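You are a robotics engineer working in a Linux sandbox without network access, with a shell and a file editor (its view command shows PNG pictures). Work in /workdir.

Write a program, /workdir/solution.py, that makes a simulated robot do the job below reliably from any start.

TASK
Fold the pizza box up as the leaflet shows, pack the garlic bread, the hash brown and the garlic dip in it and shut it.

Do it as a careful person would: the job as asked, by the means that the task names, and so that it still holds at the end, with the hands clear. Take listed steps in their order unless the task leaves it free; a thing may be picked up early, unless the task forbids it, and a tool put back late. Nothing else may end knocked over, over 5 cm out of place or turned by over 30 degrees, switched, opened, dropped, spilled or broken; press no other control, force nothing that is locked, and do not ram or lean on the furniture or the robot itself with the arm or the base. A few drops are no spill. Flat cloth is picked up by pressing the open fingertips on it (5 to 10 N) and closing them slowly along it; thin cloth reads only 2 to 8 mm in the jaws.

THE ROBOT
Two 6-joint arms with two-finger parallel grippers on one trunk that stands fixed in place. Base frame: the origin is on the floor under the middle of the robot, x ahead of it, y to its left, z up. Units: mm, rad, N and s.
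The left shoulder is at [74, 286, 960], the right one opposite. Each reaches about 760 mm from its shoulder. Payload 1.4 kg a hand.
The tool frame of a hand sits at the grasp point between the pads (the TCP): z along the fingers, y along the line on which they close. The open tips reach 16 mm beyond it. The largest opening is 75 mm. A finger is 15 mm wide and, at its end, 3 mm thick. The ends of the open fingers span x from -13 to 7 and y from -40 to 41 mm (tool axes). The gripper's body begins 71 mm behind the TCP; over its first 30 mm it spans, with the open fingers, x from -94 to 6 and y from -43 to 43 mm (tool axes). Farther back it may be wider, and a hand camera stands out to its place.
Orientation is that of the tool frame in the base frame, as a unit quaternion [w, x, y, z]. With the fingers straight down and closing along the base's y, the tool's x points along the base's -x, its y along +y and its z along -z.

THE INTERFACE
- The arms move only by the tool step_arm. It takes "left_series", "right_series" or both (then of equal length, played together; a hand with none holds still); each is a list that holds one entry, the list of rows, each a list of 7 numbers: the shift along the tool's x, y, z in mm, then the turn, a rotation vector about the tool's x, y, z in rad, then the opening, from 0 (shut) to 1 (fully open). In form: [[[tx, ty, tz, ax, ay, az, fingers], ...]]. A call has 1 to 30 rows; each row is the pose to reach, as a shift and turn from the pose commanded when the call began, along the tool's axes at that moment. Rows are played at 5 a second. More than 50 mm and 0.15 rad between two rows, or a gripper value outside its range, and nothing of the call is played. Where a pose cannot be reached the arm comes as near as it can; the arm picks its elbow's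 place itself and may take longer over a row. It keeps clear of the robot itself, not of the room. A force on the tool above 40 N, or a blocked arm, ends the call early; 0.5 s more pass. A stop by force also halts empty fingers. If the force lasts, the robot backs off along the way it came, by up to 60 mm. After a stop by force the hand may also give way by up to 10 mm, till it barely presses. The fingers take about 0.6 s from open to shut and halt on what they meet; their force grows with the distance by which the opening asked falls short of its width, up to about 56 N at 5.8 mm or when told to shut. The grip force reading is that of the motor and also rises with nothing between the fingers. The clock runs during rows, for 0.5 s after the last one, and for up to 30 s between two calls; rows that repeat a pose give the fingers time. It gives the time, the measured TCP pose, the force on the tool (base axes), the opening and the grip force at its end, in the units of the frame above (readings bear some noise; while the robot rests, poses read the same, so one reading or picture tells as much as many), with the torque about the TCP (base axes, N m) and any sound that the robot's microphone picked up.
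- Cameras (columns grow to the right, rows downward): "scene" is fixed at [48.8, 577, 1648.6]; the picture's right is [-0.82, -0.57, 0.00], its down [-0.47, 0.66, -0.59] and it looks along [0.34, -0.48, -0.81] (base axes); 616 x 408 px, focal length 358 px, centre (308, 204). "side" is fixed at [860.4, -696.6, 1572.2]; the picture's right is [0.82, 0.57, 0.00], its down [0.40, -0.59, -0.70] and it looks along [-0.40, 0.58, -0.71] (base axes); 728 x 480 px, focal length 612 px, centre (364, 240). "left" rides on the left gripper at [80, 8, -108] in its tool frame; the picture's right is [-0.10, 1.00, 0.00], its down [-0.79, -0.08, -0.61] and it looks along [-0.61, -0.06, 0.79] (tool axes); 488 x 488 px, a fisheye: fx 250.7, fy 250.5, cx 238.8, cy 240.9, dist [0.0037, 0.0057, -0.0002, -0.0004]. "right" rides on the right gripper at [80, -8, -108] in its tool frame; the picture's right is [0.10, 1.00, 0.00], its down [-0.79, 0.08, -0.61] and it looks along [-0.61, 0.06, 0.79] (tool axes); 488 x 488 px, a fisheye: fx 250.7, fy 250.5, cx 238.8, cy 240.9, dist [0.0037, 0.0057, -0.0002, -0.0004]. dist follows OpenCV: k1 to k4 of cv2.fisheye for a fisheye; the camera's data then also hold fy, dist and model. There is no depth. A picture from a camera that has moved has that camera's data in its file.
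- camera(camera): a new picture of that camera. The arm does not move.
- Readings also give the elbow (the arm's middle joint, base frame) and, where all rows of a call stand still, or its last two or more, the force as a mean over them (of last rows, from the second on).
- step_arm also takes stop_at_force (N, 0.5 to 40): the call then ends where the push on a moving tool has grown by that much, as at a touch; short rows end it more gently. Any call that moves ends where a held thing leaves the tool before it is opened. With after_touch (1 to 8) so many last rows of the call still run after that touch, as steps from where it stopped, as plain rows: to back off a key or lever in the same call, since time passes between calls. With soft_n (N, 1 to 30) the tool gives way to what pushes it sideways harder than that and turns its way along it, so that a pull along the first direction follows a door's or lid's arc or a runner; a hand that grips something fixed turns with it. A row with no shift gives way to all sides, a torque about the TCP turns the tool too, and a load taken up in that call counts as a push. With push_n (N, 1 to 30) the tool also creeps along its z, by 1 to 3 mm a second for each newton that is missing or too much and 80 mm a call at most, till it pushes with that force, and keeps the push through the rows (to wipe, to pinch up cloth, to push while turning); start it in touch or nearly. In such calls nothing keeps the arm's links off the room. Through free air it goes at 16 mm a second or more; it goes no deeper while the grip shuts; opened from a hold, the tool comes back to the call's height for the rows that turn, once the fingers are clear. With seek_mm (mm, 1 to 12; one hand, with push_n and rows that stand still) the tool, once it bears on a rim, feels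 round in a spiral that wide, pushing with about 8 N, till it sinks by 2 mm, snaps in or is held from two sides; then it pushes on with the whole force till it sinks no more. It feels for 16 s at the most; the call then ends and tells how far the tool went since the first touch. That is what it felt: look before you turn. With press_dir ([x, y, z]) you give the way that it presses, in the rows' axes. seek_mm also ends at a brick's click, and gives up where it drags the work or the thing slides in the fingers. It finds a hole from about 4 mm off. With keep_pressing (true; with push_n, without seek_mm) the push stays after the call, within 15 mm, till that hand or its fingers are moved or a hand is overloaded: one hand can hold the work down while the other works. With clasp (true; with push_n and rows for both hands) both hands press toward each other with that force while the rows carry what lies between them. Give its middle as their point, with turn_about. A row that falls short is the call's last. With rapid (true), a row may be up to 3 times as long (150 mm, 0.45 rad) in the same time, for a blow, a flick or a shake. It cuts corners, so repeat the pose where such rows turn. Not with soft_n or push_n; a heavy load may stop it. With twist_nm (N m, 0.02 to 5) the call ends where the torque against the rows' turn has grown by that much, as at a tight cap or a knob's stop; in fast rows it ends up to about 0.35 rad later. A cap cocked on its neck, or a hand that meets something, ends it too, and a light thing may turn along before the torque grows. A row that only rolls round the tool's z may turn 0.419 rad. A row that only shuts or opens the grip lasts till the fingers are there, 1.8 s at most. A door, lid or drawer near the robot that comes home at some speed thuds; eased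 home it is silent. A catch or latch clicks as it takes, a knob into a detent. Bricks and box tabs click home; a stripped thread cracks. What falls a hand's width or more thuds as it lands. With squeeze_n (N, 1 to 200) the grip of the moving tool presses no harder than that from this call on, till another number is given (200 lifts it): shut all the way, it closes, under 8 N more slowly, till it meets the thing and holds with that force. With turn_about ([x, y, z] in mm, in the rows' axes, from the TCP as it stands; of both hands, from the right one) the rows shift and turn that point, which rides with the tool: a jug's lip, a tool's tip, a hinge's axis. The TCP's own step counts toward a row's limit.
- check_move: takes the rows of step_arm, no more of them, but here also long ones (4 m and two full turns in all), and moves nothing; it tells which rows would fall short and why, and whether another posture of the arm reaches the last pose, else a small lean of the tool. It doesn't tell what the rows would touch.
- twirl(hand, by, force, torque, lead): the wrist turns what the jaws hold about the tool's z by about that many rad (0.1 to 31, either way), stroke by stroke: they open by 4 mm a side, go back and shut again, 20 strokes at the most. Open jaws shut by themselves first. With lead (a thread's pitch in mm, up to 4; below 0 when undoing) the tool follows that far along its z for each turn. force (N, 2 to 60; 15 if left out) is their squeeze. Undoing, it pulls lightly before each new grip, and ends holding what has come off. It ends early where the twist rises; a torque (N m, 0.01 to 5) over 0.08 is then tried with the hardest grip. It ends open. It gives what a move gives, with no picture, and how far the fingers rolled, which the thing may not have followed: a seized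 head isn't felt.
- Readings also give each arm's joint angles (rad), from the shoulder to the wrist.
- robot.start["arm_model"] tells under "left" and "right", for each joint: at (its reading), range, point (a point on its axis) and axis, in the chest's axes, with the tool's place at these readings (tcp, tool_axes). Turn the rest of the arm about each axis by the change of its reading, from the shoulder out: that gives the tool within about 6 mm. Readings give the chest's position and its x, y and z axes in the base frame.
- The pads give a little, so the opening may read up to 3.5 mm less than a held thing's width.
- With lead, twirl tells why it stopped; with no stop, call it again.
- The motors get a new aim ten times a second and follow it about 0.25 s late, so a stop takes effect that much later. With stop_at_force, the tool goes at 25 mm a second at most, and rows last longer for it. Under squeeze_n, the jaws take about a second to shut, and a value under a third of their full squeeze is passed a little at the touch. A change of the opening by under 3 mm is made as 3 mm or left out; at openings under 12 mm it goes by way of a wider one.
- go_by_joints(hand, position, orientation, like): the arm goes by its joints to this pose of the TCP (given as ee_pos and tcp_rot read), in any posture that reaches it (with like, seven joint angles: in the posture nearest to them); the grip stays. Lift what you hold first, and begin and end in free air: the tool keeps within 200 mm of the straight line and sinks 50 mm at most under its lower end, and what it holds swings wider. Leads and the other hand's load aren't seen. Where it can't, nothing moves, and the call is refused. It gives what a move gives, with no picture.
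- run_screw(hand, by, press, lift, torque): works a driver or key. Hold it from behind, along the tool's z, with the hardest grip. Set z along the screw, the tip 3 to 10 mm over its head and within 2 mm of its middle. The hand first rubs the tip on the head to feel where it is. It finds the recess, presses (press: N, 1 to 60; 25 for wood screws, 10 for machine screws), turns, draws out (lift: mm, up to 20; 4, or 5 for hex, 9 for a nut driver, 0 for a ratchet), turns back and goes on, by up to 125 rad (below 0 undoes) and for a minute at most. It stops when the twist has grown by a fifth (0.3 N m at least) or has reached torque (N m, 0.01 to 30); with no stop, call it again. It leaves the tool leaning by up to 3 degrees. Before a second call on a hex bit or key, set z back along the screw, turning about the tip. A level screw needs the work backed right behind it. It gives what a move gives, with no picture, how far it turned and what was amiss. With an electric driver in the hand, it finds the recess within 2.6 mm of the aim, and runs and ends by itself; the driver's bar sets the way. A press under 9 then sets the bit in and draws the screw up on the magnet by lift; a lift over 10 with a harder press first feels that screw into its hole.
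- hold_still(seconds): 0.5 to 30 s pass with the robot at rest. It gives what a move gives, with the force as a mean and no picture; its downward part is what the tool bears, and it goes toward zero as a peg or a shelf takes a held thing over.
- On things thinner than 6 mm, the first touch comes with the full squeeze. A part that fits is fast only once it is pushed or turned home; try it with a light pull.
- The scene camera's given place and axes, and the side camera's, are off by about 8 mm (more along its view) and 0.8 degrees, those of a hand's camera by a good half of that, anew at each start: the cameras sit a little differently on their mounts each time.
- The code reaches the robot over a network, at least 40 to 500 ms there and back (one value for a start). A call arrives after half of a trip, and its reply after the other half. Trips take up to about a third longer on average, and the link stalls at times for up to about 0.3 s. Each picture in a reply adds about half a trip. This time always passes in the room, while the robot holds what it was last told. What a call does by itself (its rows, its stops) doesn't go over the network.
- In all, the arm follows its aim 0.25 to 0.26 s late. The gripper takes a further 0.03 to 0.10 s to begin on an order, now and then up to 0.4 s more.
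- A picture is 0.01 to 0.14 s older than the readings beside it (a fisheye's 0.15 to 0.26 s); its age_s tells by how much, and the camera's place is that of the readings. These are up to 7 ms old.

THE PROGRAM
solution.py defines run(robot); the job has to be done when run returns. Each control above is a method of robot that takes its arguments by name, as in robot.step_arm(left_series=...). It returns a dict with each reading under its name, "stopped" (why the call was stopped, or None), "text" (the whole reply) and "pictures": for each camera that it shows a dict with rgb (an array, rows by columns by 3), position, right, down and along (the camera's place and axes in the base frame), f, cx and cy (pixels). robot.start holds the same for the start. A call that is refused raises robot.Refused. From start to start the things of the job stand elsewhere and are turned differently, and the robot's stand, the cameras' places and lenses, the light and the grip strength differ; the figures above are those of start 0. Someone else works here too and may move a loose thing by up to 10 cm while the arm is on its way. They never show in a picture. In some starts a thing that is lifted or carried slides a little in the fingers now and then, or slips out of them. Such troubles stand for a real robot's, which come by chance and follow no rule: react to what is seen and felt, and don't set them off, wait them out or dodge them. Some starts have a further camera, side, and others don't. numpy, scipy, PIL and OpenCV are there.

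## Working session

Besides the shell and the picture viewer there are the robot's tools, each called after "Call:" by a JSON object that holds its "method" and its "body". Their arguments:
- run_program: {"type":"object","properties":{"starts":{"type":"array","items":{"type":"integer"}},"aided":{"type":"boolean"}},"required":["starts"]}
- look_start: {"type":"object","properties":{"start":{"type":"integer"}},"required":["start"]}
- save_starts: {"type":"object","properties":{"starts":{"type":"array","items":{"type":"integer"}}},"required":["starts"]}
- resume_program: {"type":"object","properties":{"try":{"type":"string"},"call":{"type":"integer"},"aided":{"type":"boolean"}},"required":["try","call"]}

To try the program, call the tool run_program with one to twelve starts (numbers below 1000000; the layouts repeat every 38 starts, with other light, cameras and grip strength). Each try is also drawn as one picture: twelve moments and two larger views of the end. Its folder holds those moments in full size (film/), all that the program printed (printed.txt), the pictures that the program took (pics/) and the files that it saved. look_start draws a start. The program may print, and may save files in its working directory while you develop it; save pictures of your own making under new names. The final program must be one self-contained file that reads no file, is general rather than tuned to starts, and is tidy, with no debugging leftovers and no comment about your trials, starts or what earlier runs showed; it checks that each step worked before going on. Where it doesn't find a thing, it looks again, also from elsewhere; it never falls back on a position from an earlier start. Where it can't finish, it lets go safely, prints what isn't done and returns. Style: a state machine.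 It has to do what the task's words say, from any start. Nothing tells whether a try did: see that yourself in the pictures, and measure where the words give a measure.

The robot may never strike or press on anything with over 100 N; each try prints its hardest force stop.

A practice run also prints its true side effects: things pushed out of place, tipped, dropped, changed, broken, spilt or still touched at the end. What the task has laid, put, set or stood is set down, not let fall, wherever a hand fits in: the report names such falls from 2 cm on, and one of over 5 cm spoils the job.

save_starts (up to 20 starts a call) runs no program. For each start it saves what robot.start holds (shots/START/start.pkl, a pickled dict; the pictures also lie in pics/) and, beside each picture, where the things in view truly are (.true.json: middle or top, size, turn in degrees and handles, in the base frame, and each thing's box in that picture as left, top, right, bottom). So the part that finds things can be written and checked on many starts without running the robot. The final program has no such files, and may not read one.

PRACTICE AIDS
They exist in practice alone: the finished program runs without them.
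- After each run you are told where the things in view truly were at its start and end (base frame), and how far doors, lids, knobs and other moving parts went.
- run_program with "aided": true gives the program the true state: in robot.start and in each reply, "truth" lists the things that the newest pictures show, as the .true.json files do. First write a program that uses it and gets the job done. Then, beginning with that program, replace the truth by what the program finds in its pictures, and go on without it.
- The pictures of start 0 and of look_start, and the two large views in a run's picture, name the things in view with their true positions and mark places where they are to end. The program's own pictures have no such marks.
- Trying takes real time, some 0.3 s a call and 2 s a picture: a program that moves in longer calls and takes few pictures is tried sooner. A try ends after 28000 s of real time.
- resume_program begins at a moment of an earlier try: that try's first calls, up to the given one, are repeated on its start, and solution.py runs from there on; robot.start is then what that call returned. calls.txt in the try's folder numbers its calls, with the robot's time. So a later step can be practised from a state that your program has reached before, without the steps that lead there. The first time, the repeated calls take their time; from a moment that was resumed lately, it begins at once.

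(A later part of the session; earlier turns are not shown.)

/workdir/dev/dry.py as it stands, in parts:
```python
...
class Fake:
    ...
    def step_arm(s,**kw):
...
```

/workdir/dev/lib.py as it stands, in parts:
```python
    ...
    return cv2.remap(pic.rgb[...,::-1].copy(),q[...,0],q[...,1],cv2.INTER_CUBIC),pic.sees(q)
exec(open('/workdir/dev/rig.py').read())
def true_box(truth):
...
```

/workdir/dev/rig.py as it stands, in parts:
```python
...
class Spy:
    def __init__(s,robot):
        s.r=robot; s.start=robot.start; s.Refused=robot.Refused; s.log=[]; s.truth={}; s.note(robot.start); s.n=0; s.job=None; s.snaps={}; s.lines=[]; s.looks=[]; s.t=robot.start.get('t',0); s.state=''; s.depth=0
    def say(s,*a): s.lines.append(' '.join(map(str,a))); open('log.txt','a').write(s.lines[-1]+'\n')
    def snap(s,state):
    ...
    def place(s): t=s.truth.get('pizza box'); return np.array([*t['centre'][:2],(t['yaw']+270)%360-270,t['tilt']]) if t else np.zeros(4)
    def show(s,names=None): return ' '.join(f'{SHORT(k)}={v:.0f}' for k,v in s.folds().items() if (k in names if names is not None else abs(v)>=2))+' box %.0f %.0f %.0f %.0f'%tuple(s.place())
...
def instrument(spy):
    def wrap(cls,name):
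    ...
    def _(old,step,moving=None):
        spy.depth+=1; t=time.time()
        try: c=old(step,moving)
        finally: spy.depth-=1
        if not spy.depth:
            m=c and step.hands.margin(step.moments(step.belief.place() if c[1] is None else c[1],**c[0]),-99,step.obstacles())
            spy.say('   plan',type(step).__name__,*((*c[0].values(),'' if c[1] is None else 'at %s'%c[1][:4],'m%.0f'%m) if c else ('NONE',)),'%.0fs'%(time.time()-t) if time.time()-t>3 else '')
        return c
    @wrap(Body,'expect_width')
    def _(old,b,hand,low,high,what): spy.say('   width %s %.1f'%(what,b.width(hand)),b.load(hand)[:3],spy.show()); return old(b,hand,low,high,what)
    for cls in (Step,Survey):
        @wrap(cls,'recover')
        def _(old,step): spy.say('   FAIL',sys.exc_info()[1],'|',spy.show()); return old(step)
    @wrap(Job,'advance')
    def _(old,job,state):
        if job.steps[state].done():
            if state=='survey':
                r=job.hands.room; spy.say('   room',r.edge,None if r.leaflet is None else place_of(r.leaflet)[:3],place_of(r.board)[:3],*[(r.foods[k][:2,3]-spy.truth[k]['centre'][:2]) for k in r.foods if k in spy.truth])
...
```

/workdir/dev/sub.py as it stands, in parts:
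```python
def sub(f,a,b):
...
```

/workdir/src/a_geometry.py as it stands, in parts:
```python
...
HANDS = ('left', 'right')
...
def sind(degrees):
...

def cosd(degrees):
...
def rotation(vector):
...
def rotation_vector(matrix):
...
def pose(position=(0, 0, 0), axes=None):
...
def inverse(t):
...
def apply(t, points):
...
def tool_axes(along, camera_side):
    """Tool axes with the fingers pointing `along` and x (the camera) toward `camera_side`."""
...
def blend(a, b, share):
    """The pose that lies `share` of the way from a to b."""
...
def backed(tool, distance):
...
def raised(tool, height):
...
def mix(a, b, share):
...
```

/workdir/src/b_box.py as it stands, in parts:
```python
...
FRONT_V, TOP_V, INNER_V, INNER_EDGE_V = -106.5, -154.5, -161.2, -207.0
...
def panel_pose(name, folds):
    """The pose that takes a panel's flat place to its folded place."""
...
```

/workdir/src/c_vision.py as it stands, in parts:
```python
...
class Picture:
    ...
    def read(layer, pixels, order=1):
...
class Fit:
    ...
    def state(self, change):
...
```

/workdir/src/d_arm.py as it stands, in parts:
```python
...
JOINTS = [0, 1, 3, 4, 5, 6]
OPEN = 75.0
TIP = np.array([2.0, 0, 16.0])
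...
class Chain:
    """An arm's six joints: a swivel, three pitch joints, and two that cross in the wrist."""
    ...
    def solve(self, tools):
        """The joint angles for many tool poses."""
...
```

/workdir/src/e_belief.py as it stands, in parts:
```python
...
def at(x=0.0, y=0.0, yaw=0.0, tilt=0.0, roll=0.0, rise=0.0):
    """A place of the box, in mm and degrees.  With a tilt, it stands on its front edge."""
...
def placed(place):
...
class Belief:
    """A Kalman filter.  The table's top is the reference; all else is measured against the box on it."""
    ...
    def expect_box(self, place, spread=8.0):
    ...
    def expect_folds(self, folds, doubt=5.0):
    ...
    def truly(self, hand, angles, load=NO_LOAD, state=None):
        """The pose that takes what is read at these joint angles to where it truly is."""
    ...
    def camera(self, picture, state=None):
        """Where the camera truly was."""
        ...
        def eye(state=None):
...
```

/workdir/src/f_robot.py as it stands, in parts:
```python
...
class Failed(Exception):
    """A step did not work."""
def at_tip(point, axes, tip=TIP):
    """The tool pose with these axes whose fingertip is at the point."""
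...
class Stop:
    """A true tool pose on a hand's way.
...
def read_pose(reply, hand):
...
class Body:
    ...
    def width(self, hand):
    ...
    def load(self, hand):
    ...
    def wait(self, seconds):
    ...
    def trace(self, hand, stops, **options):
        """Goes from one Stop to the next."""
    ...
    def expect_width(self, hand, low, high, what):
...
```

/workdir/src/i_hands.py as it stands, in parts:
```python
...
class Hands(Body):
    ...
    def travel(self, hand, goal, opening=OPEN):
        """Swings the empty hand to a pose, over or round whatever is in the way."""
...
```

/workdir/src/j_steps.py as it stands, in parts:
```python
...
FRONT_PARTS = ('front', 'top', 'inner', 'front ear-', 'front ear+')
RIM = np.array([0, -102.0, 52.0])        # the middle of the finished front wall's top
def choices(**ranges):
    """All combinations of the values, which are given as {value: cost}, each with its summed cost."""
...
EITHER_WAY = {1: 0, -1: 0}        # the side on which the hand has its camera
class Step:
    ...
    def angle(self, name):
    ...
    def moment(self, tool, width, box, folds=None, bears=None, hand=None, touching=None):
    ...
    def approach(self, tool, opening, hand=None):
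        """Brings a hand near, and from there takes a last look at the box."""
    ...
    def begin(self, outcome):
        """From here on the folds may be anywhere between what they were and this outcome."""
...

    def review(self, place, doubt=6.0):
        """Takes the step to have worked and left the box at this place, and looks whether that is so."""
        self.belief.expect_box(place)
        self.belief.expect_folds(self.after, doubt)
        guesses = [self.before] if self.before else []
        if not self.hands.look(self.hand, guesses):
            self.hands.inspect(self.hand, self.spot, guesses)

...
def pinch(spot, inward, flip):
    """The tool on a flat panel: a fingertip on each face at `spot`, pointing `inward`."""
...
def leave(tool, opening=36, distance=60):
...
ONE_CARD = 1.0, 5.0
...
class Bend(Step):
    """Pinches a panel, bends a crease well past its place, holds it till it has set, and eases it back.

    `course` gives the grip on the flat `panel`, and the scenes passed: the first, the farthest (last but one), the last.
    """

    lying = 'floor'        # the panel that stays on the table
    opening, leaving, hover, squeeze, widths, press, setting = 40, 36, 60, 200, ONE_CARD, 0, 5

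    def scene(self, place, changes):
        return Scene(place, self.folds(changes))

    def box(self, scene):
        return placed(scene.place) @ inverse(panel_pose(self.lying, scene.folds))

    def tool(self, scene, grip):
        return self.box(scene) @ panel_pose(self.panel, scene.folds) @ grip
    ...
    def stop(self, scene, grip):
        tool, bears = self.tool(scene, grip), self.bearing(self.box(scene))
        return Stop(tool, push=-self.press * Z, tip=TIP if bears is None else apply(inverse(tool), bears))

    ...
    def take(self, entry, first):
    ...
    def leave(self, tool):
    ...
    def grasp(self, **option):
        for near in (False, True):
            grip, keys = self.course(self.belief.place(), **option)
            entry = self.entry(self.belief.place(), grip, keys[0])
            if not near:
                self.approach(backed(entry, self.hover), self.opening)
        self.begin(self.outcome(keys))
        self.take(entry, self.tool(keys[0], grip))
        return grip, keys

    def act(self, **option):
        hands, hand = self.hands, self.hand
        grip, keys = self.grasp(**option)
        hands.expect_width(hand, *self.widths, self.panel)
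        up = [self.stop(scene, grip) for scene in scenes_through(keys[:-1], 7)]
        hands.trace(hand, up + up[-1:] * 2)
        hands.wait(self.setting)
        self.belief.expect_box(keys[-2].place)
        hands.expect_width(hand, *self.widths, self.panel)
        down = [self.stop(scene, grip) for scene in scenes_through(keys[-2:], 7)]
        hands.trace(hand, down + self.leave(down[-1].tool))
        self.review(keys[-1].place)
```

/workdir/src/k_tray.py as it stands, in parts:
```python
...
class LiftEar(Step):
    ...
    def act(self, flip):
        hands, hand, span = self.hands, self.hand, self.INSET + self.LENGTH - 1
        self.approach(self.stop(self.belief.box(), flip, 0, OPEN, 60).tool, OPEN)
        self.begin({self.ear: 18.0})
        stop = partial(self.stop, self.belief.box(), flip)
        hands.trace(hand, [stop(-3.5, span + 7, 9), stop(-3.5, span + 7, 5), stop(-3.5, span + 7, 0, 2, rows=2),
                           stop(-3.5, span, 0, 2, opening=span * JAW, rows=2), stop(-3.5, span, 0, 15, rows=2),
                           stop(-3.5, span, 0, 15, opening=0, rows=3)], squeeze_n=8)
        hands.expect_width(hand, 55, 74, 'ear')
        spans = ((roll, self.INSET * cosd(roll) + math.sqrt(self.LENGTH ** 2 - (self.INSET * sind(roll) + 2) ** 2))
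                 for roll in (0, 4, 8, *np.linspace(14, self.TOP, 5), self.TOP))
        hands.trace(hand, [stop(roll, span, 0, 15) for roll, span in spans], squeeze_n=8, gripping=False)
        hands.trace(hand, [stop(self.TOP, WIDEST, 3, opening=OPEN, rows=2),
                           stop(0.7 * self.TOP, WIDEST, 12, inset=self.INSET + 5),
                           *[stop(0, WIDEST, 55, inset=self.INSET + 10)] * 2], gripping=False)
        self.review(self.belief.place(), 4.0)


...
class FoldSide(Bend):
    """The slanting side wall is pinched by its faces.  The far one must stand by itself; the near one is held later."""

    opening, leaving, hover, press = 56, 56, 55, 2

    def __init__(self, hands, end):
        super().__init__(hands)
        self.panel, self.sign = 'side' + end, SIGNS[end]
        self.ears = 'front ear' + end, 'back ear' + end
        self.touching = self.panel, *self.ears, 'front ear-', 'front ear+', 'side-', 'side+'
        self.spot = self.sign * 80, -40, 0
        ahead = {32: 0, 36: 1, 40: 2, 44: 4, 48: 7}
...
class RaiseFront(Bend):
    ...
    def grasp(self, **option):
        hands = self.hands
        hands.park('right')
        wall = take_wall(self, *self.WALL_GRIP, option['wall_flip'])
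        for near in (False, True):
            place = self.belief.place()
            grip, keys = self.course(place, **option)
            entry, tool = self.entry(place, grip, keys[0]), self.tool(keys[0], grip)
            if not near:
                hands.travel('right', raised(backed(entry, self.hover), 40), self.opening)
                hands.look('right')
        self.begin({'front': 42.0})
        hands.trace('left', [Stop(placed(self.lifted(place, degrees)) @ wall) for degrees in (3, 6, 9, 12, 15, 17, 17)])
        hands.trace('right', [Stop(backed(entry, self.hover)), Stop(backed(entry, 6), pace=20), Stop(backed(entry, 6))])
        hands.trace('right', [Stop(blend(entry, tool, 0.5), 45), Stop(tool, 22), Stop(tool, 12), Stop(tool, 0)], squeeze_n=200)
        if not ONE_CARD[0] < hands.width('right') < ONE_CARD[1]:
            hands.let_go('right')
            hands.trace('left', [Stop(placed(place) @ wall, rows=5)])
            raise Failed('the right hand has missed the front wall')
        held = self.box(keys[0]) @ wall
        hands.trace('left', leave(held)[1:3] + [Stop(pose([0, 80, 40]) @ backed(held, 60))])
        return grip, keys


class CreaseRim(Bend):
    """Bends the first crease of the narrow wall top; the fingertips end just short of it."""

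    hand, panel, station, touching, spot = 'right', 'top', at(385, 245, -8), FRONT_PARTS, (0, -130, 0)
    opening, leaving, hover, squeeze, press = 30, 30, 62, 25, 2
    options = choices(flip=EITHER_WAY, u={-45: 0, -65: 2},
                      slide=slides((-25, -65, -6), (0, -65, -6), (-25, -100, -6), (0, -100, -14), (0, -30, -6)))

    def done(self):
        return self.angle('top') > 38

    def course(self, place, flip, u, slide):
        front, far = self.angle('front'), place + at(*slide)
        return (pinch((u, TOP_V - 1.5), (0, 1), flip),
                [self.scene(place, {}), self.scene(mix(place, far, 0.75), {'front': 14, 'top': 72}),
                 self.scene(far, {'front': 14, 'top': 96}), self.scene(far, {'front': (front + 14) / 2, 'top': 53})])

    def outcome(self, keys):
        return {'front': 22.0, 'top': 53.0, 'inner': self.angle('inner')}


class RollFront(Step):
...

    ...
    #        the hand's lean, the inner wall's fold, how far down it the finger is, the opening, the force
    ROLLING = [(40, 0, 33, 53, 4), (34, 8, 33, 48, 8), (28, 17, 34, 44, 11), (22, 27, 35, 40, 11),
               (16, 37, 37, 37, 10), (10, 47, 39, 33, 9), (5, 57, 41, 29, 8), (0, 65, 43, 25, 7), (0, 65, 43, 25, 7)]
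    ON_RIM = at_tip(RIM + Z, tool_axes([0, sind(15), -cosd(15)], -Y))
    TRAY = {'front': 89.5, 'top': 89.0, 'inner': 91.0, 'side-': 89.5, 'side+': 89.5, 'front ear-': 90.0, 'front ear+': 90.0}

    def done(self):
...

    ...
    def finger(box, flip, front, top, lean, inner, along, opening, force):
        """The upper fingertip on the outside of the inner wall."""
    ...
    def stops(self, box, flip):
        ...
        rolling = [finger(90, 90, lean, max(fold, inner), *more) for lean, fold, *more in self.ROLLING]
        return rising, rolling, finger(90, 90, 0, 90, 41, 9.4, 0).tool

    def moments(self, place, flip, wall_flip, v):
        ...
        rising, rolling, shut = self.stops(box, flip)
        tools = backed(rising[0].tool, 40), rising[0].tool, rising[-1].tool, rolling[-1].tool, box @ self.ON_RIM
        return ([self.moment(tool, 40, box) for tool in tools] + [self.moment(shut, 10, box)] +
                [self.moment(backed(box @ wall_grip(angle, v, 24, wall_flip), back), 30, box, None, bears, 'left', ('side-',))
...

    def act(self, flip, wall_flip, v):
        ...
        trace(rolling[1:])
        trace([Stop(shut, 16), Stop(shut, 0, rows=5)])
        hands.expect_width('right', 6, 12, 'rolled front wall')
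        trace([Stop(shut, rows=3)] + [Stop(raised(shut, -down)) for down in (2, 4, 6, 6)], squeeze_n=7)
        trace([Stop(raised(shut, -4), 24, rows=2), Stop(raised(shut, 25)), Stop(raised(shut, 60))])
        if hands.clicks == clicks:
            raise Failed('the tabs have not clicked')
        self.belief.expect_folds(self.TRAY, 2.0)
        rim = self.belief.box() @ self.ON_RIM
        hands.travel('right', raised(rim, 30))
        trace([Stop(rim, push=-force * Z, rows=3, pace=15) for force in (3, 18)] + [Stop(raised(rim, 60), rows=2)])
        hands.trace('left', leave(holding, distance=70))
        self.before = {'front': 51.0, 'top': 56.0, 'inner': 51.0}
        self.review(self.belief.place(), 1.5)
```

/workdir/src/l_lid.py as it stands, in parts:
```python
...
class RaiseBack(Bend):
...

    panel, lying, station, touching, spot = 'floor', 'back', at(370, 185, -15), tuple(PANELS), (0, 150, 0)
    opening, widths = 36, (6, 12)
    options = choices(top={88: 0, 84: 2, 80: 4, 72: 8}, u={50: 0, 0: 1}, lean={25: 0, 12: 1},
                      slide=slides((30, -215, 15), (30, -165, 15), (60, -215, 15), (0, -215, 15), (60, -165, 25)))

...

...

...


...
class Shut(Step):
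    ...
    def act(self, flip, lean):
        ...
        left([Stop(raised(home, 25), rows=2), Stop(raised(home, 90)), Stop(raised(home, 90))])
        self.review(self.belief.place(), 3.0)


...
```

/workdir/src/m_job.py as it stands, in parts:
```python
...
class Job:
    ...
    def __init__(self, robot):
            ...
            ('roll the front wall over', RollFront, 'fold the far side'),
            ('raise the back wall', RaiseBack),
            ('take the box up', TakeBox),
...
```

```bash
cd /workdir && python3 - <<'P'
import cv2,numpy as np
ims=[cv2.imread(f'runs/062_start8/film/{n}.png') for n in('09_230s','10_280s')]
print(ims[0].shape)
cv2.imwrite('view/a.png',np.hstack(ims))
import pickle
D=pickle.load(open('runs/062_start8/log.pkl','rb'))
for e in D['log']:
    if e['n']==94: print(e['reply']['text'][:900])
P
```

```text
(400, 640, 3)
t: 228.3
left_ee_pos: [310.1, 277.9, 794.9]
left_tcp_rot: [-0.204, 0.702, 0.661, -0.169]
left_force: [1.0, -0.6, 1.7]
left_moment: [0.38, -0.1, -0.12]
left_gripper_width: 2.0
left_gripper_force: 59.4
left_joint angles: [0.225, 0.684, 0.0, 1.838, 1.154, 1.517, -1.419]
left_elbow: [242.0, 257.9, 1164.9]
right_ee_pos: [247.8, -396.2, 1002.0]
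right_tcp_rot: [-0.012, 0.006, 1.0, -0.004]
right_force: [0.5, -0.2, 0.2]
right_moment: [-0.03, -0.02, -0.02]
right_gripper_width: 75.0
right_gripper_force: 0.1
right_joint angles: [-0.384, -0.061, 0.0, 1.801, 1.421, 1.587, -0.372]
right_elbow: [63.9, -302.0, 1223.9]
left joints allow a turn about the tool's z of: [0.524, -3.665]
chest position: [0.1, -0.1, 960.1]
chest axes: [[1.0, 0.0, 0.0], [0.0, 1.0, 0.0], [0.0, 0.0, 1.0]]
stops so far: 1, the hardest at 41 N
stopped in row 10 (left hand): the force on the tool passed its limit at 41 N (the readings
```

View /workdir/view/a.png

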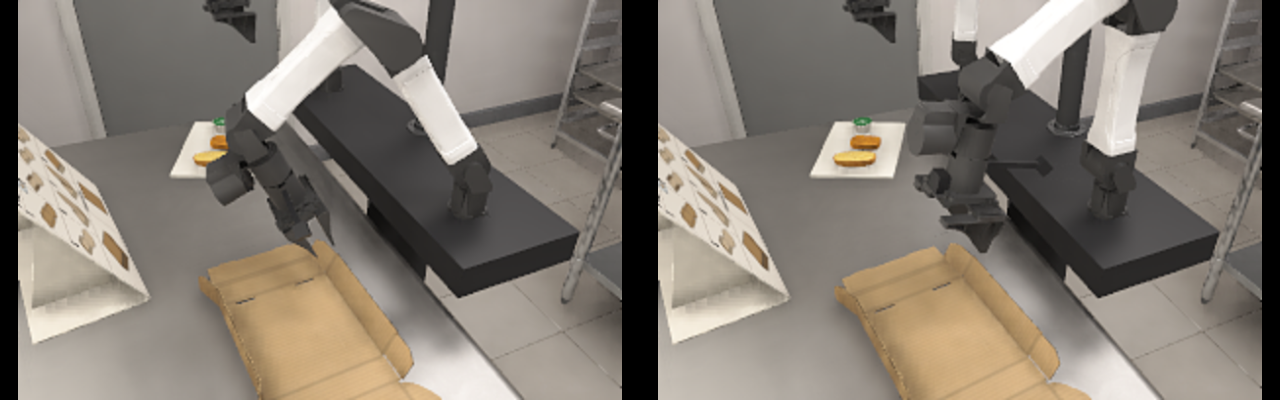

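```bash
cd /workdir && grep FAIL runs/062_start8/log.txt | sed 's/.*|//' ; cat > /tmp/a.py <<'P'
exec(open('dev/lib.py').read())
D=pickle.load(open('runs/062_start8/log.pkl','rb'))
L={e['n']:e for e in D['log']}
ch=Chain(D['model']['left'],np.array([0,0,960.]))
for n in (94,103):
    print(L[n]['reply']['text'][850:])
    P=read_pose(L[n-1]['reply'],'left'); print('start',P[:3,3],L[n]['kw'].keys())
    for k,r in enumerate(L[n]['kw']['left_series'][0]):
        T=P@pose(r[:3],rotation(r[3:6])); print(k+1,T[:3,3],(T[:3,2]*100).round(),(ch.solve([T])[0]*100).round())
P
python3 /tmp/a.py
```

```text
 s-=116 s+=90 fe-=2 fe+=-19 be+=-21 box 390 345 -1 0
 s-=112 s+=89 fe-=3 fe+=-19 be+=-21 box 387 352 1 0
 s-=110 s+=89 fe-=10 fe+=-19 be+=-21 front=-2 box 397 356 3 0
 s-=111 s+=89 fe-=10 fe+=-19 be+=-21 front=-2 box 391 363 5 0
on the tool passed its limit at 41 N (the readings are from after the stop); the commanded pose is now the measured one
start [292.  276.9 785.2] dict_keys(['left_series'])
1 [288.6 275.5 786.8] [ 15.   0. -99.] [  33.   10.  262.   28.  162. -129.]
2 [289.4 274.7 789.5] [   4.    0. -100.] [  31.   16.  251.   43.  159. -131.]
3 [290.4 273.9 791.4] [  -6.    0. -100.] [  29.   24.  240.   57.  156. -133.]
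4 [291.7 273.1 792.4] [-17.   1. -98.] [  27.   33.  228.   70.  153. -135.]
5 [293.  272.4 792.6] [-28.   1. -96.] [  26.   42.  217.   83.  151. -137.]
6 [294.3 271.7 792. ] [-38.   1. -92.] [  24.   52.  206.   95.  149. -139.]
7 [295.4 271.1 790.6] [-48.   1. -88.] [  23.   62.  195.  107.  147. -141.]
8 [296.2 270.5 788.4] [-57.   1. -82.] [  22.   72.  184.  118.  145. -143.]
9 [296.7 269.9 785.4] [-66.   1. -75.] [  22.   83.  172.  130.  144. -145.]
10 [296.6 269.4 781.8] [-74.   1. -68.] [  21.   94.  161.  141.  143. -147.]
11 [296.6 269.4 781.8] [-74.   1. -68.] [  21.   94.  161.  141.  143. -147.]
12 [296.6 269.4 781.8] [-74.   1. -68.] [  21.   94.  161.  141.  143. -147.]
orce on the tool passed its limit at 44 N (the readings are from after the stop); the commanded pose is now the measured one
start [306.  271.4 787.9] dict_keys(['left_series'])
1 [300.1 269.8 789.4] [  -2.   -1. -100.] [  29.   25.  239.   52.  156. -127.]
2 [296.7 269.3 790.9] [-13.  -1. -99.] [  27.   32.  229.   66.  152. -129.]
3 [293.5 268.7 791.5] [-25.  -2. -97.] [  26.   40.  219.   79.  149. -131.]
4 [290.2 268.2 791.2] [-36.  -2. -93.] [  24.   49.  209.   91.  146. -134.]
5 [286.7 267.7 789.8] [-47.  -3. -88.] [  23.   59.  199.  103.  144. -136.]
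6 [283.  267.2 787.5] [-57.  -3. -82.] [  22.   69.  190.  114.  141. -139.]
7 [278.8 266.7 784.4] [-66.  -3. -75.] [  21.   79.  181.  125.  140. -142.]
8 [274.  266.2 780.5] [-75.  -4. -66.] [  21.   90.  172.  135.  138. -144.]
9 [274.  266.2 780.5] [-75.  -4. -66.] [  21.   90.  172.  135.  138. -144.]
10 [274.  266.2 780.5] [-75.  -4. -66.] [  21.   90.  172.  135.  138. -144.]
```

```bash
cd /workdir && cat > /tmp/a.py <<'P'
import pickle
D=pickle.load(open('runs/062_start8/log.pkl','rb'))
L={e['n']:e for e in D['log']}
rows=L[94]['kw']['left_series'][0]
open('dev/x1.py','w').write('ROWS=%r\n'%rows+'''
def run(robot):
    spy=Spy(robot); P=[np.eye(4)]+[pose(r[:3],rotation(r[3:6])) for r in ROWS]
    Q=P[:6]+[blend(a,b,k) for a,b in zip(P[5:10],P[6:11]) for k in(.5,1)]
    for a,b in zip(Q,Q[1:]):
        s=inverse(a)@b; r=spy.step_arm(left_series=[[[*s[:3,3].tolist(),*rotation_vector(s[:3,:3]).tolist(),0.]]])
        spy.say(np.array(r['left_ee_pos']),np.array(r['left_force']),np.array(r['left_moment'])*100,(np.array(r['left_joint angles'])[JOINTS]*100).round(),spy.show(),(r['stopped'] or '')[:80])
        if r['stopped']: break
    spy.camera(camera='side'); spy.camera(camera='scene'); spy.camera(camera='left')
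''')
P
python3 /tmp/a.py; dev/mk -x dev/x1.py; ls runs/062_start8
```

```text
calls.txt
film
film.png
log.pkl
log.txt
pics
printed.txt
solution.py
```

Call:
{"method": "resume_program", "body": {"try": "062_start8", "call": 93, "aided": true}}

```text
start 8: the program ran to its end; ended at 238 s after 18 calls; force stops 0; side effects: order box left side is still touched; picture: runs/063_start8/film.png
truly, at the start (base frame, mm): pizza box middle [325.0, 158.0, 741.0], turned 28.0 degrees; garlic bread middle [404.0, -220.0, 760.0], turned -21.0 degrees; pizza box inside top [325.0, 159.0, 743.0], turned 28.0 degrees; hash brown middle [358.0, -298.0, 759.0], turned -31.0 degrees; garlic dip middle [341.0, -382.0, 764.0], turned -13.0 degrees; order board middle [369.0, -298.0, 745.0], turned -25.0 degrees; pizza box left front ear middle [276.0, -18.0, 741.0], turned to 0.0 degrees (shut 90.0, open 0.0); pizza box left side middle [214.0, 99.0, 741.0], turned to 0.0 degrees (shut 90.0, open 0.0); pizza box front wall middle [387.0, 42.0, 741.0], turned to -0.0 degrees (shut 90.0, open 0.0); pizza box wall top middle [399.0, 18.0, 741.0], turned to 0.0 degrees (shut 90.0, open 0.0); pizza box inner wall middle [412.0, -6.0, 741.0], turned to 0.0 degrees (shut 90.0, open 0.0); pizza box left back ear middle [154.0, 214.0, 741.0], turned to 0.0 degrees (shut 90.0, open 0.0); pizza box right front ear middle [498.0, 100.0, 741.0], turned to -0.0 degrees (shut 90.0, open 0.0); pizza box back wall middle [264.0, 273.0, 741.0], turned to -0.0 degrees (shut 90.0, open 0.0); pizza box right side middle [436.0, 217.0, 741.0], turned to 0.0 degrees (shut 90.0, open 0.0); pizza box right back ear middle [375.0, 332.0, 741.0], turned to 0.0 degrees (shut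 90.0, open 0.0)
truly, at the end (base frame, mm): pizza box middle [352.0, 344.0, 741.0], turned -2.0 degrees; garlic bread middle [404.0, -220.0, 760.0], turned -21.0 degrees; pizza box inside top [352.0, 345.0, 743.0], turned -2.0 degrees; hash brown middle [358.0, -298.0, 759.0], turned -31.0 degrees; garlic dip middle [341.0, -382.0, 764.0], turned -13.0 degrees; pizza box left front ear middle [263.0, 214.0, 759.0], turned to -0.5 degrees (shut 90.0, open 0.0); pizza box left side middle [268.0, 347.0, 758.0], turned to 135.4 degrees (shut 90.0, open 0.0); pizza box front wall middle [348.0, 213.0, 742.0], turned to 0.0 degrees (shut 90.0, open 0.0); pizza box wall top middle [347.0, 186.0, 742.0], turned to -0.1 degrees (shut 90.0, open 0.0); pizza box inner wall middle [346.0, 159.0, 742.0], turned to 1.0 degrees (shut 90.0, open 0.0); pizza box right side middle [454.0, 340.0, 766.0], turned to 89.6 degrees (shut 90.0, open 0.0); pizza box right front ear middle [459.0, 209.0, 765.0], turned to -19.0 degrees (shut 90.0, open 0.0); pizza box left back ear middle [272.0, 477.0, 759.0], turned to -0.9 degrees (shut 90.0, open 0.0); pizza box back wall middle [357.0, 474.0, 741.0], turned to 0.0 degrees (shut 90.0, open 0.0); pizza box right back ear middle [468.0, 468.0, 765.0], turned to -21.4 degrees (shut 90.0, open 0.0); order board middle [369.0, -298.0, 745.0], turned -25.0 degrees
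truly, parts that move: pizza box left front ear turns from 90 (shut) to 0 (open) degrees: 0 at the start, -0.5 to 45.6 on the way, -0.5 at the end; pizza box left side turns from 90 (shut) to 0 (open) degrees: 0 at the start, -0.1 to 135.4 on the way, 135.4 at the end; pizza box front wall turns from 90 (shut) to 0 (open) degrees: -0 at the start, -3.5 to 0.5 on the way, 0 at the end; pizza box wall top turns from 90 (shut) to 0 (open) degrees: 0 at the start, -0.1 to 0.9 on the way, -0.1 at the end; pizza box inner wall turns from 90 (shut) to 0 (open) degrees: 0 at the start, 0 to 2.2 on the way, 1 at the end; pizza box left back ear turns from 90 (shut) to 0 (open) degrees: 0 at the start, -0.9 to 0.2 on the way, -0.9 at the end; pizza box right front ear turns from 90 (shut) to 0 (open) degrees: -0 at the start, -41.7 to 46.5 on the way, -19 at the end; pizza box back wall turns from 90 (shut) to 0 (open) degrees: -0 at the start, -0.5 to 0.7 on the way, 0 at the end
```

```bash
cd /workdir && cat runs/063_start8/log.txt
```

```text
[290.9 276.1 787.9] [-0.4  0.   1.2] [ -9. -29.  10.] [  33.   10.  262.   28.  163. -130.] s-=75 s+=90 fe-=15 fe+=-19 be+=-21 box 406 340 -2 0 
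[291.1 275.4 789.8] [0.6 1.1 3.3] [ -8. -21.  -2.] [  31.   17.  250.   43.  159. -132.] s-=82 s+=90 fe-=15 fe+=-19 be+=-21 box 402 339 -2 0 
[293.7 275.2 791.2] [-1.   0.6  3.6] [-22. -29.   2.] [  29.   24.  240.   56.  157. -134.] s-=88 s+=90 fe-=15 fe+=-19 be+=-21 box 401 339 -2 0 
[298.4 274.8 792.8] [-0.6  0.3  8. ] [-32. -28.   6.] [  27.   33.  228.   69.  155. -136.] s-=93 s+=90 fe-=15 fe+=-19 be+=-21 box 401 339 -2 0 
[302.2 273.8 793.6] [ 2.7  0.6 14.7] [-67. -42.  15.] [  26.   42.  216.   81.  153. -138.] s-=98 s+=90 fe-=15 fe+=-19 be+=-21 box 401 339 -2 0 
[302.4 274.2 793.9] [ 4.   1.4 16.7] [-64. -52.   9.] [  25.   46.  211.   87.  152. -139.] s-=100 s+=90 fe-=15 fe+=-19 be+=-21 box 401 339 -2 0 
[304.2 274.1 794.4] [ 5.2 -0.8 21.1] [-67. -60.  14.] [  25.   51.  205.   94.  152. -140.] s-=103 s+=90 fe-=14 fe+=-19 be+=-21 box 401 339 -2 0 
[305.7 275.5 794. ] [ 6.6 -2.8 24. ] [-65. -63.  22.] [  24.   56.  199.  100.  152. -141.] s-=105 s+=90 fe-=14 fe+=-19 be+=-21 front=-2 box 401 339 -2 0 
[307.2 275.1 793.3] [ 9.1 -1.4 26.3] [-75. -71.  22.] [  24.   61.  193.  106.  151. -141.] s-=108 s+=90 fe-=14 fe+=-19 be+=-21 front=-3 box 401 339 -2 1 
     @10 left 1 rows w2.2 F [11.3 -3.1 32.5] s-=110 s+=90 fe-=13 fe+=-19 be+=-21 front=-4 inner=2 box 401 339 -2 1
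[309.  275.3 793.4] [11.3 -3.1 32.5] [-79. -78.  30.] [  23.   66.  187.  112.  151. -143.] s-=110 s+=90 fe-=13 fe+=-19 be+=-21 front=-4 inner=2 box 401 339 -2 1 
[290.4 277.8 793. ] [ 1.5 -0.4  5.7] [ 36. -22. -25.] [  23.   73.  184.  122.  149. -144.] s-=122 s+=90 fe+=-19 be+=-21 box 366 344 -2 0 
[289.3 277.  792.2] [1.1 0.8 5.6] [  3. -16.  -3.] [  22.   78.  178.  127.  148. -144.] s-=125 s+=90 fe+=-19 be+=-21 box 362 344 -2 0 
[288.7 276.7 790.9] [ 0.7 -0.1  5.6] [ 18. -13. -10.] [  22.   84.  173.  134.  147. -145.] s-=129 s+=90 fe+=-19 be+=-21 box 358 344 -2 0 
[288.3 275.6 789.8] [0.2 0.3 4.9] [ 11. -13.  -7.] [  22.   89.  168.  139.  147. -146.] s-=132 s+=90 fe+=-19 be+=-21 box 355 344 -2 0 
[288.9 275.4 788.5] [-0.1  1.6  4.1] [  0. -17.   4.] [  22.   95.  161.  145.  146. -147.] s-=135 s+=90 fe+=-19 be+=-21 box 352 344 -2 0 
```

```bash
cd /workdir && cat dev/sub.py && python3 - <<'P'
exec(open('dev/sub.py').read())
sub('j_',"""    opening, leaving, hover, squeeze, widths, press, setting = 40, 36, 60, 200, ONE_CARD, 0, 5
""","""    opening, leaving, hover, squeeze, widths, setting = 40, 36, 60, 200, ONE_CARD, 5
    press, lift = 0, 0        # meanwhile the box is pressed on the table (N), or eased off it to slide (mm)
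""")
sub('j_',"return Stop(tool, push=-self.press * Z, tip=TIP if bears is None else apply(inverse(tool), bears))",
 "return Stop(raised(tool, self.lift), push=-self.press * Z,\n                    tip=TIP if bears is None else apply(inverse(tool), bears))")
sub('j_',"""        self.begin(self.outcome(keys))
        self.take(entry, self.tool(keys[0], grip))
""","""        self.take(entry, self.tool(keys[0], grip))
""")
sub('j_',"""        hands.expect_width(hand, *self.widths, self.panel)
        up =""","""        hands.expect_width(hand, *self.widths, self.panel)
        self.begin(self.outcome(keys))
        up =""")
sub('j_',"""        hands.trace(hand, down + self.leave(down[-1].tool))
        self.review(keys[-1].place)""","""        hands.trace(hand, down + self.leave(self.tool(keys[-1], grip)))
        self.review(keys[-1].place)""")
sub('j_','''    def review(self, place, doubt=6.0):
        """Takes the step to have worked and left the box at this place, and looks whether that is so."""
        self.belief.expect_box(place)
        self.belief.expect_folds(self.after, doubt)
        guesses = [self.before] if self.before else []
''','''    def review(self, place, doubt=6.0, guesses=()):
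        """Looks how the step has left the box: at this place with the folds it aimed at, or as in the guesses."""
        self.belief.expect_box(place)
        self.belief.expect_folds(self.after, doubt)
''')
sub('k_',"self.review(self.belief.place(), 4.0)","self.review(self.belief.place(), 4.0, [self.before])")
sub('k_',"opening, leaving, hover, press = 56, 56, 55, 2","opening, leaving, hover, lift = 56, 56, 55, 4")
sub('k_',"        self.begin({'front': 42.0})\n","")
sub('k_',"""        held = self.box(keys[0]) @ wall
        hands.trace('left', leave(held)[1:3] + [Stop(pose([0, 80, 40]) @ backed(held, 60))])
        return grip, keys
""","""        held = self.box(keys[0]) @ wall
        hands.trace('left', leave(held)[1:3] + [Stop(pose([0, 80, 40]) @ backed(held, 60))])
        return grip, keys

    def outcome(self, keys):
        return {'front': 42.0}
""")
sub('k_',"""        self.before = {'front': 51.0, 'top': 56.0, 'inner': 51.0}
        self.review(self.belief.place(), 1.5)""","""        self.review(self.belief.place(), 1.5, [{'front': 51.0, 'top': 53.0, 'inner': 60.0}])""")
sub('l_',"    opening, widths = 36, (6, 12)\n","    opening, squeeze, widths, lift = 36, 18, (6, 12), 3\n")
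sub('l_',"        self.review(self.belief.place(), 3.0)","        self.review(self.belief.place(), 3.0, [self.before])")
s=open('dev/rig.py').read()
s=s.replace("""    @wrap(Body,'expect_width')
    def _(old,b,hand,low,high,what): spy.say('   width %s %.1f'%(what,b.width(hand)),b.load(hand)[:3],spy.show());""","""    @wrap(Body,'trace')
    def _(old,b,hand,stops,**k): spy.aim[hand]=stops[-1].tool; return old(b,hand,stops,**k)
    @wrap(Body,'expect_width')
    def _(old,b,hand,low,high,what): spy.say('   width %s %.1f'%(what,b.width(hand)),b.load(hand)[:3],'off',spy.off(hand),spy.show());""")
s=s.replace("s.depth=0\n","s.depth=0; s.aim={}\n    def off(s,hand): return apply(inverse(s.aim[hand])@s.job.hands.tool(hand),TIP)-TIP\n",1)
open('dev/rig.py','w').write(s)
P
cat > /tmp/a.py <<'P'
exec(open('dev/lib.py').read())
for s,n in ((35,154),(3,137)):
    D=pickle.load(open(f'runs/062_start{s}/log.pkl','rb')); L={e['n']:e for e in D['log']}
    ch={h:Chain(D['model'][h],np.array([0,0,960.])) for h in HANDS}
    es=[e for e in D['log'] if e['state']=='crease the rim' and e['name']=='step_arm' and e['kw'].get('squeeze_n')==25]; e=es[0]
    lk=[l for l in D['looks'] if l['n']<e['n']][-1]; nxt=[l for l in D['looks'] if l['n']>e['n']][0]
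    b=Belief(ch); b.state=nxt['state'].copy(); b.state[:3]=lk['place'][:3]+lk['err']; r=e['reply']
    T=b.truly('right',np.array(r['right_joint angles'])[JOINTS],np.r_[r['right_force'],r['right_moment']])@read_pose(r,'right')
    print(s,apply(inverse(b.box()@panel_pose('top',lk['after']))@T,TIP),lk['after']['front'],lk['true']['front'],lk['after']['top'],lk['err'],nxt['err'])
P
python3 /tmp/a.py
```

```text
def sub(f,a,b):
    import glob; f=glob.glob(f'/workdir/src/{f}*.py')[0] if '/' not in f else f
    s=open(f).read(); assert s.count(a)==1,(f,s.count(a),a); open(f,'w').write(s.replace(a,b))
35 [ -44.5 -156.8    2.1] 39.97626220801855 40.7 0.2739379164868091 [-3.1 -4.   0.6] [-1.2 -5.8 -0.5]
3 [ -45.1 -156.4    0.2] 41.57792603467821 42.7 0.34188537649185985 [ 8.8 -3.4 -0.4] [ 9.2 -4.3 -0.6]
```

```bash
cd /workdir && python3 - <<'P'
exec(open('dev/sub.py').read())
sub('k_',"""    opening, leaving, hover, squeeze, press = 30, 30, 62, 25, 2
""","""    opening, leaving, hover, press = 30, 30, 62, 2
    DEPTH, TOP = 0.5, 100
""")
sub('k_',"""        return (pinch((u, TOP_V - 1.5), (0, 1), flip),
                [self.scene(place, {}), self.scene(mix(place, far, 0.75), {'front': 14, 'top': 72}),
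                 self.scene(far, {'front': 14, 'top': 96}), self.scene(far, {'front': (front + 14) / 2, 'top': 53})])""",
"""        return (pinch((u, TOP_V + self.DEPTH), (0, 1), flip),
                [self.scene(place, {}), self.scene(mix(place, far, 0.75), {'front': 14, 'top': 72}),
                 self.scene(far, {'front': 14, 'top': self.TOP}), self.scene(far, {'front': (front + 14) / 2, 'top': 55})])""")
sub('k_',"""    ROLLING = [(40, 0, 33, 53, 4), (34, 8, 33, 48, 8), (28, 17, 34, 44, 11), (22, 27, 35, 40, 11),
               (16, 37, 37, 37, 10), (10, 47, 39, 33, 9), (5, 57, 41, 29, 8), (0, 65, 43, 25, 7), (0, 65, 43, 25, 7)]
    ON_RIM = at_tip(RIM + Z, tool_axes([0, sind(15), -cosd(15)], -Y))
    TRAY = {'front': 89.5, 'top': 89.0, 'inner': 91.0,""","""    ROLLING = [(40, 0, 33, 53, 4), (34, 8, 33, 48, 8), (28, 17, 33, 44, 11), (22, 27, 33, 39, 11),
               (16, 37, 33, 35, 10), (10, 47, 33, 30, 9), (5, 57, 33, 25, 8), (0, 65, 33, 20, 7), (0, 65, 33, 20, 7)]
    TRAY = {'front': 89.5, 'top': 81.0, 'inner': 99.0,""")
sub('k_',"finger(90, 90, 0, 90, 41, 9.4, 0).tool","finger(90, 90, 0, 90, 31, 9.4, 0).tool")
sub('k_',"rolling[-1].tool, box @ self.ON_RIM\n","rolling[-1].tool\n")
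sub('k_',"""        trace([Stop(shut, 16), Stop(shut, 0, rows=5)])
        hands.expect_width('right', 6, 12, 'rolled front wall')
        trace([Stop(shut, rows=3)] + [Stop(raised(shut, -down)) for down in (2, 4, 6, 6)], squeeze_n=7)
        trace([Stop(raised(shut, -4), 24, rows=2), Stop(raised(shut, 25)), Stop(raised(shut, 60))])
        if hands.clicks == clicks:
            raise Failed('the tabs have not clicked')
        self.belief.expect_folds(self.TRAY, 2.0)
        rim = self.belief.box() @ self.ON_RIM
        hands.travel('right', raised(rim, 30))
        trace([Stop(rim, push=-force * Z, rows=3, pace=15) for force in (3, 18)] + [Stop(raised(rim, 60), rows=2)])
        hands.trace('left', leave(holding, distance=70))
""","""        for squeeze in (9, 9, 13, 13):
            trace([Stop(shut, 14, rows=2), Stop(shut, 0, rows=4)], squeeze_n=25)
            hands.expect_width('right', 6, 12, 'rolled front wall')
            trace([Stop(shut, rows=2), Stop(raised(shut, -10), push=-1.6 * squeeze * Z, pace=4)], squeeze_n=squeeze)
            hands.expect_width('right', 6, 12, 'rolled front wall')
            if hands.clicks > clicks:
                break
        trace([Stop(raised(shut, -8), 24, rows=3), Stop(raised(shut, 25)), Stop(raised(shut, 60))])
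        hands.trace('left', leave(holding, distance=70))
""")
open('src/k_tray.py','a').write('''

class PressRim(Step):
    """Presses the rim level with the open fingertips, which sinks the tabs home."""

    station, touching, spot = at(370, 185, -15), FRONT_PARTS, (0, -100, 0)
    options = choices(flip=EITHER_WAY, tilt={8: 0, 3: 2})

    def done(self):
        return self.angle('top') > 86

    @staticmethod
    def tool(box, flip, tilt):
        return box @ at_tip(RIM + Y, tool_axes([0, -sind(tilt), -cosd(tilt)], flip * Y), TIP - 4 * X)

    def moments(self, place, **option):
        box = placed(place)
        return [self.moment(raised(self.tool(box, **option), lift), OPEN, box, bears=apply(box, RIM)) for lift in (0, 60)]

    def act(self, **option):
        self.approach(raised(self.tool(self.belief.box(), **option), 60), OPEN)
        self.begin({'top': 92.0, 'inner': 88.0})
        tool = self.tool(self.belief.box(), **option)
        self.hands.trace('left', [Stop(raised(tool, 6), pace=20), Stop(tool, push=-5 * Z, rows=2),
                                  Stop(tool, push=-24 * Z, rows=5)])
        self.hands.wait(3)
        self.hands.trace('left', [Stop(tool, rows=2), Stop(raised(tool, 60)), Stop(raised(tool, 60))])
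        self.review(self.belief.place(), 1.5)
''')
sub('m_',"            ('raise the back wall', RaiseBack),","            ('press the tabs home', PressRim, 'roll the front wall over'),\n            ('raise the back wall', RaiseBack),")
P
dev/mk -v -s "raise the back wall" 062_start3 133
```

```text
(no output)
```

Call:
{"method": "resume_program", "body": {"try": "062_start3", "call": 133, "aided": true}}

```text
start 3: the program ran to its end; ended at 558 s after 51 calls; force stops 0; side effects: none; picture: runs/064_start3/film.png
truly, at the start (base frame, mm): pizza box middle [490.0, 150.0, 741.0], turned 30.0 degrees; garlic bread middle [703.0, -275.0, 760.0], turned -115.0 degrees; pizza box inside top [489.0, 152.0, 743.0], turned 30.0 degrees; hash brown middle [629.0, -223.0, 759.0], turned -125.0 degrees; garlic dip middle [546.0, -201.0, 764.0], turned -107.0 degrees; pizza box left side middle [381.0, 88.0, 741.0], turned to 0.0 degrees (shut 90.0, open 0.0); pizza box left back ear middle [317.0, 201.0, 741.0], turned to 0.0 degrees (shut 90.0, open 0.0); pizza box back wall middle [425.0, 264.0, 741.0], turned to -0.0 degrees (shut 90.0, open 0.0); pizza box left front ear middle [446.0, -27.0, 741.0], turned to -0.0 degrees (shut 90.0, open 0.0); pizza box left lid wing middle [261.0, 319.0, 741.0], turned to 0.0 degrees (shut 90.0, open 0.0); pizza box front wall middle [554.0, 36.0, 741.0], turned to -0.0 degrees (shut 90.0, open 0.0); pizza box lid middle [363.0, 373.0, 741.0], turned to 0.0 degrees (shut 90.0, open 0.0); pizza box wall top middle [568.0, 13.0, 741.0], turned to 0.0 degrees (shut 90.0, open 0.0); pizza box inner wall middle [581.0, -11.0, 741.0], turned to 0.0 degrees (shut 90.0, open 0.0); pizza box right side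 middle [599.0, 212.0, 741.0], turned to 0.0 degrees (shut 90.0, open 0.0); pizza box right back ear middle [535.0, 325.0, 741.0], turned to 0.0 degrees (shut 90.0, open 0.0)
truly, at the end (base frame, mm): pizza box middle [409.0, 183.0, 742.0], turned -15.0 degrees; garlic bread middle [703.0, -275.0, 760.0], turned -115.0 degrees; pizza box inside top [409.0, 184.0, 743.0], turned -15.0 degrees; hash brown middle [629.0, -223.0, 759.0], turned -125.0 degrees; garlic dip middle [546.0, -201.0, 764.0], turned -107.0 degrees; pizza box left lid wing middle [364.0, 464.0, 742.0], turned to 1.0 degrees (shut 90.0, open 0.0); pizza box left back ear middle [365.0, 307.0, 765.0], turned to 79.6 degrees (shut 90.0, open 0.0); pizza box lid middle [476.0, 430.0, 741.0], turned to 0.0 degrees (shut 90.0, open 0.0); pizza box left side middle [311.0, 209.0, 766.0], turned to 90.5 degrees (shut 90.0, open 0.0); pizza box back wall middle [443.0, 309.0, 741.0], turned to 0.0 degrees (shut 90.0, open 0.0); pizza box lid flap middle [507.0, 547.0, 742.0], turned to 0.0 degrees (shut 90.0, open 0.0); pizza box right back ear middle [509.0, 268.0, 765.0], turned to 79.3 degrees (shut 90.0, open 0.0); pizza box right lid wing middle [588.0, 403.0, 742.0], turned to 1.2 degrees (shut 90.0, open 0.0)
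truly, parts that move: pizza box left side turns from 90 (shut) to 0 (open) degrees: 0 at the start, -0.1 to 133.7 on the way, 90.5 at the end; pizza box left back ear turns from 90 (shut) to 0 (open) degrees: 0 at the start, -0.1 to 138 on the way, 79.6 at the end; pizza box back wall turns from 90 (shut) to 0 (open) degrees: -0 at the start, -0.6 to 3.2 on the way, 0 at the end; pizza box left front ear turns from 90 (shut) to 0 (open) degrees: -0 at the start, -0.1 to 148.7 on the way, 89.6 at the end; pizza box left lid wing turns from 90 (shut) to 0 (open) degrees: 0 at the start, 0 to 1.3 on the way, 1 at the end; pizza box front wall turns from 90 (shut) to 0 (open) degrees: -0 at the start, -0.1 to 90.5 on the way, 89.4 at the end; pizza box lid turns from 90 (shut) to 0 (open) degrees: 0 at the start, -0.1 to 0.5 on the way, 0 at the end; pizza box wall top turns from 90 (shut) to 0 (open) degrees: 0 at the start, 0 to 96.7 on the way, 94.9 at the end
roll the front wall over: the right hand does not hold the rolled front wall (opening 19 mm)
Giving up: dev stop.  Not done: raise the back wall, take the box up, fold the first wing, fold the second wing, put the box down, fold the flap, set the box ready, pack the garlic bread, pack the hash brown, pack the garlic dip, shut the lid.
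```

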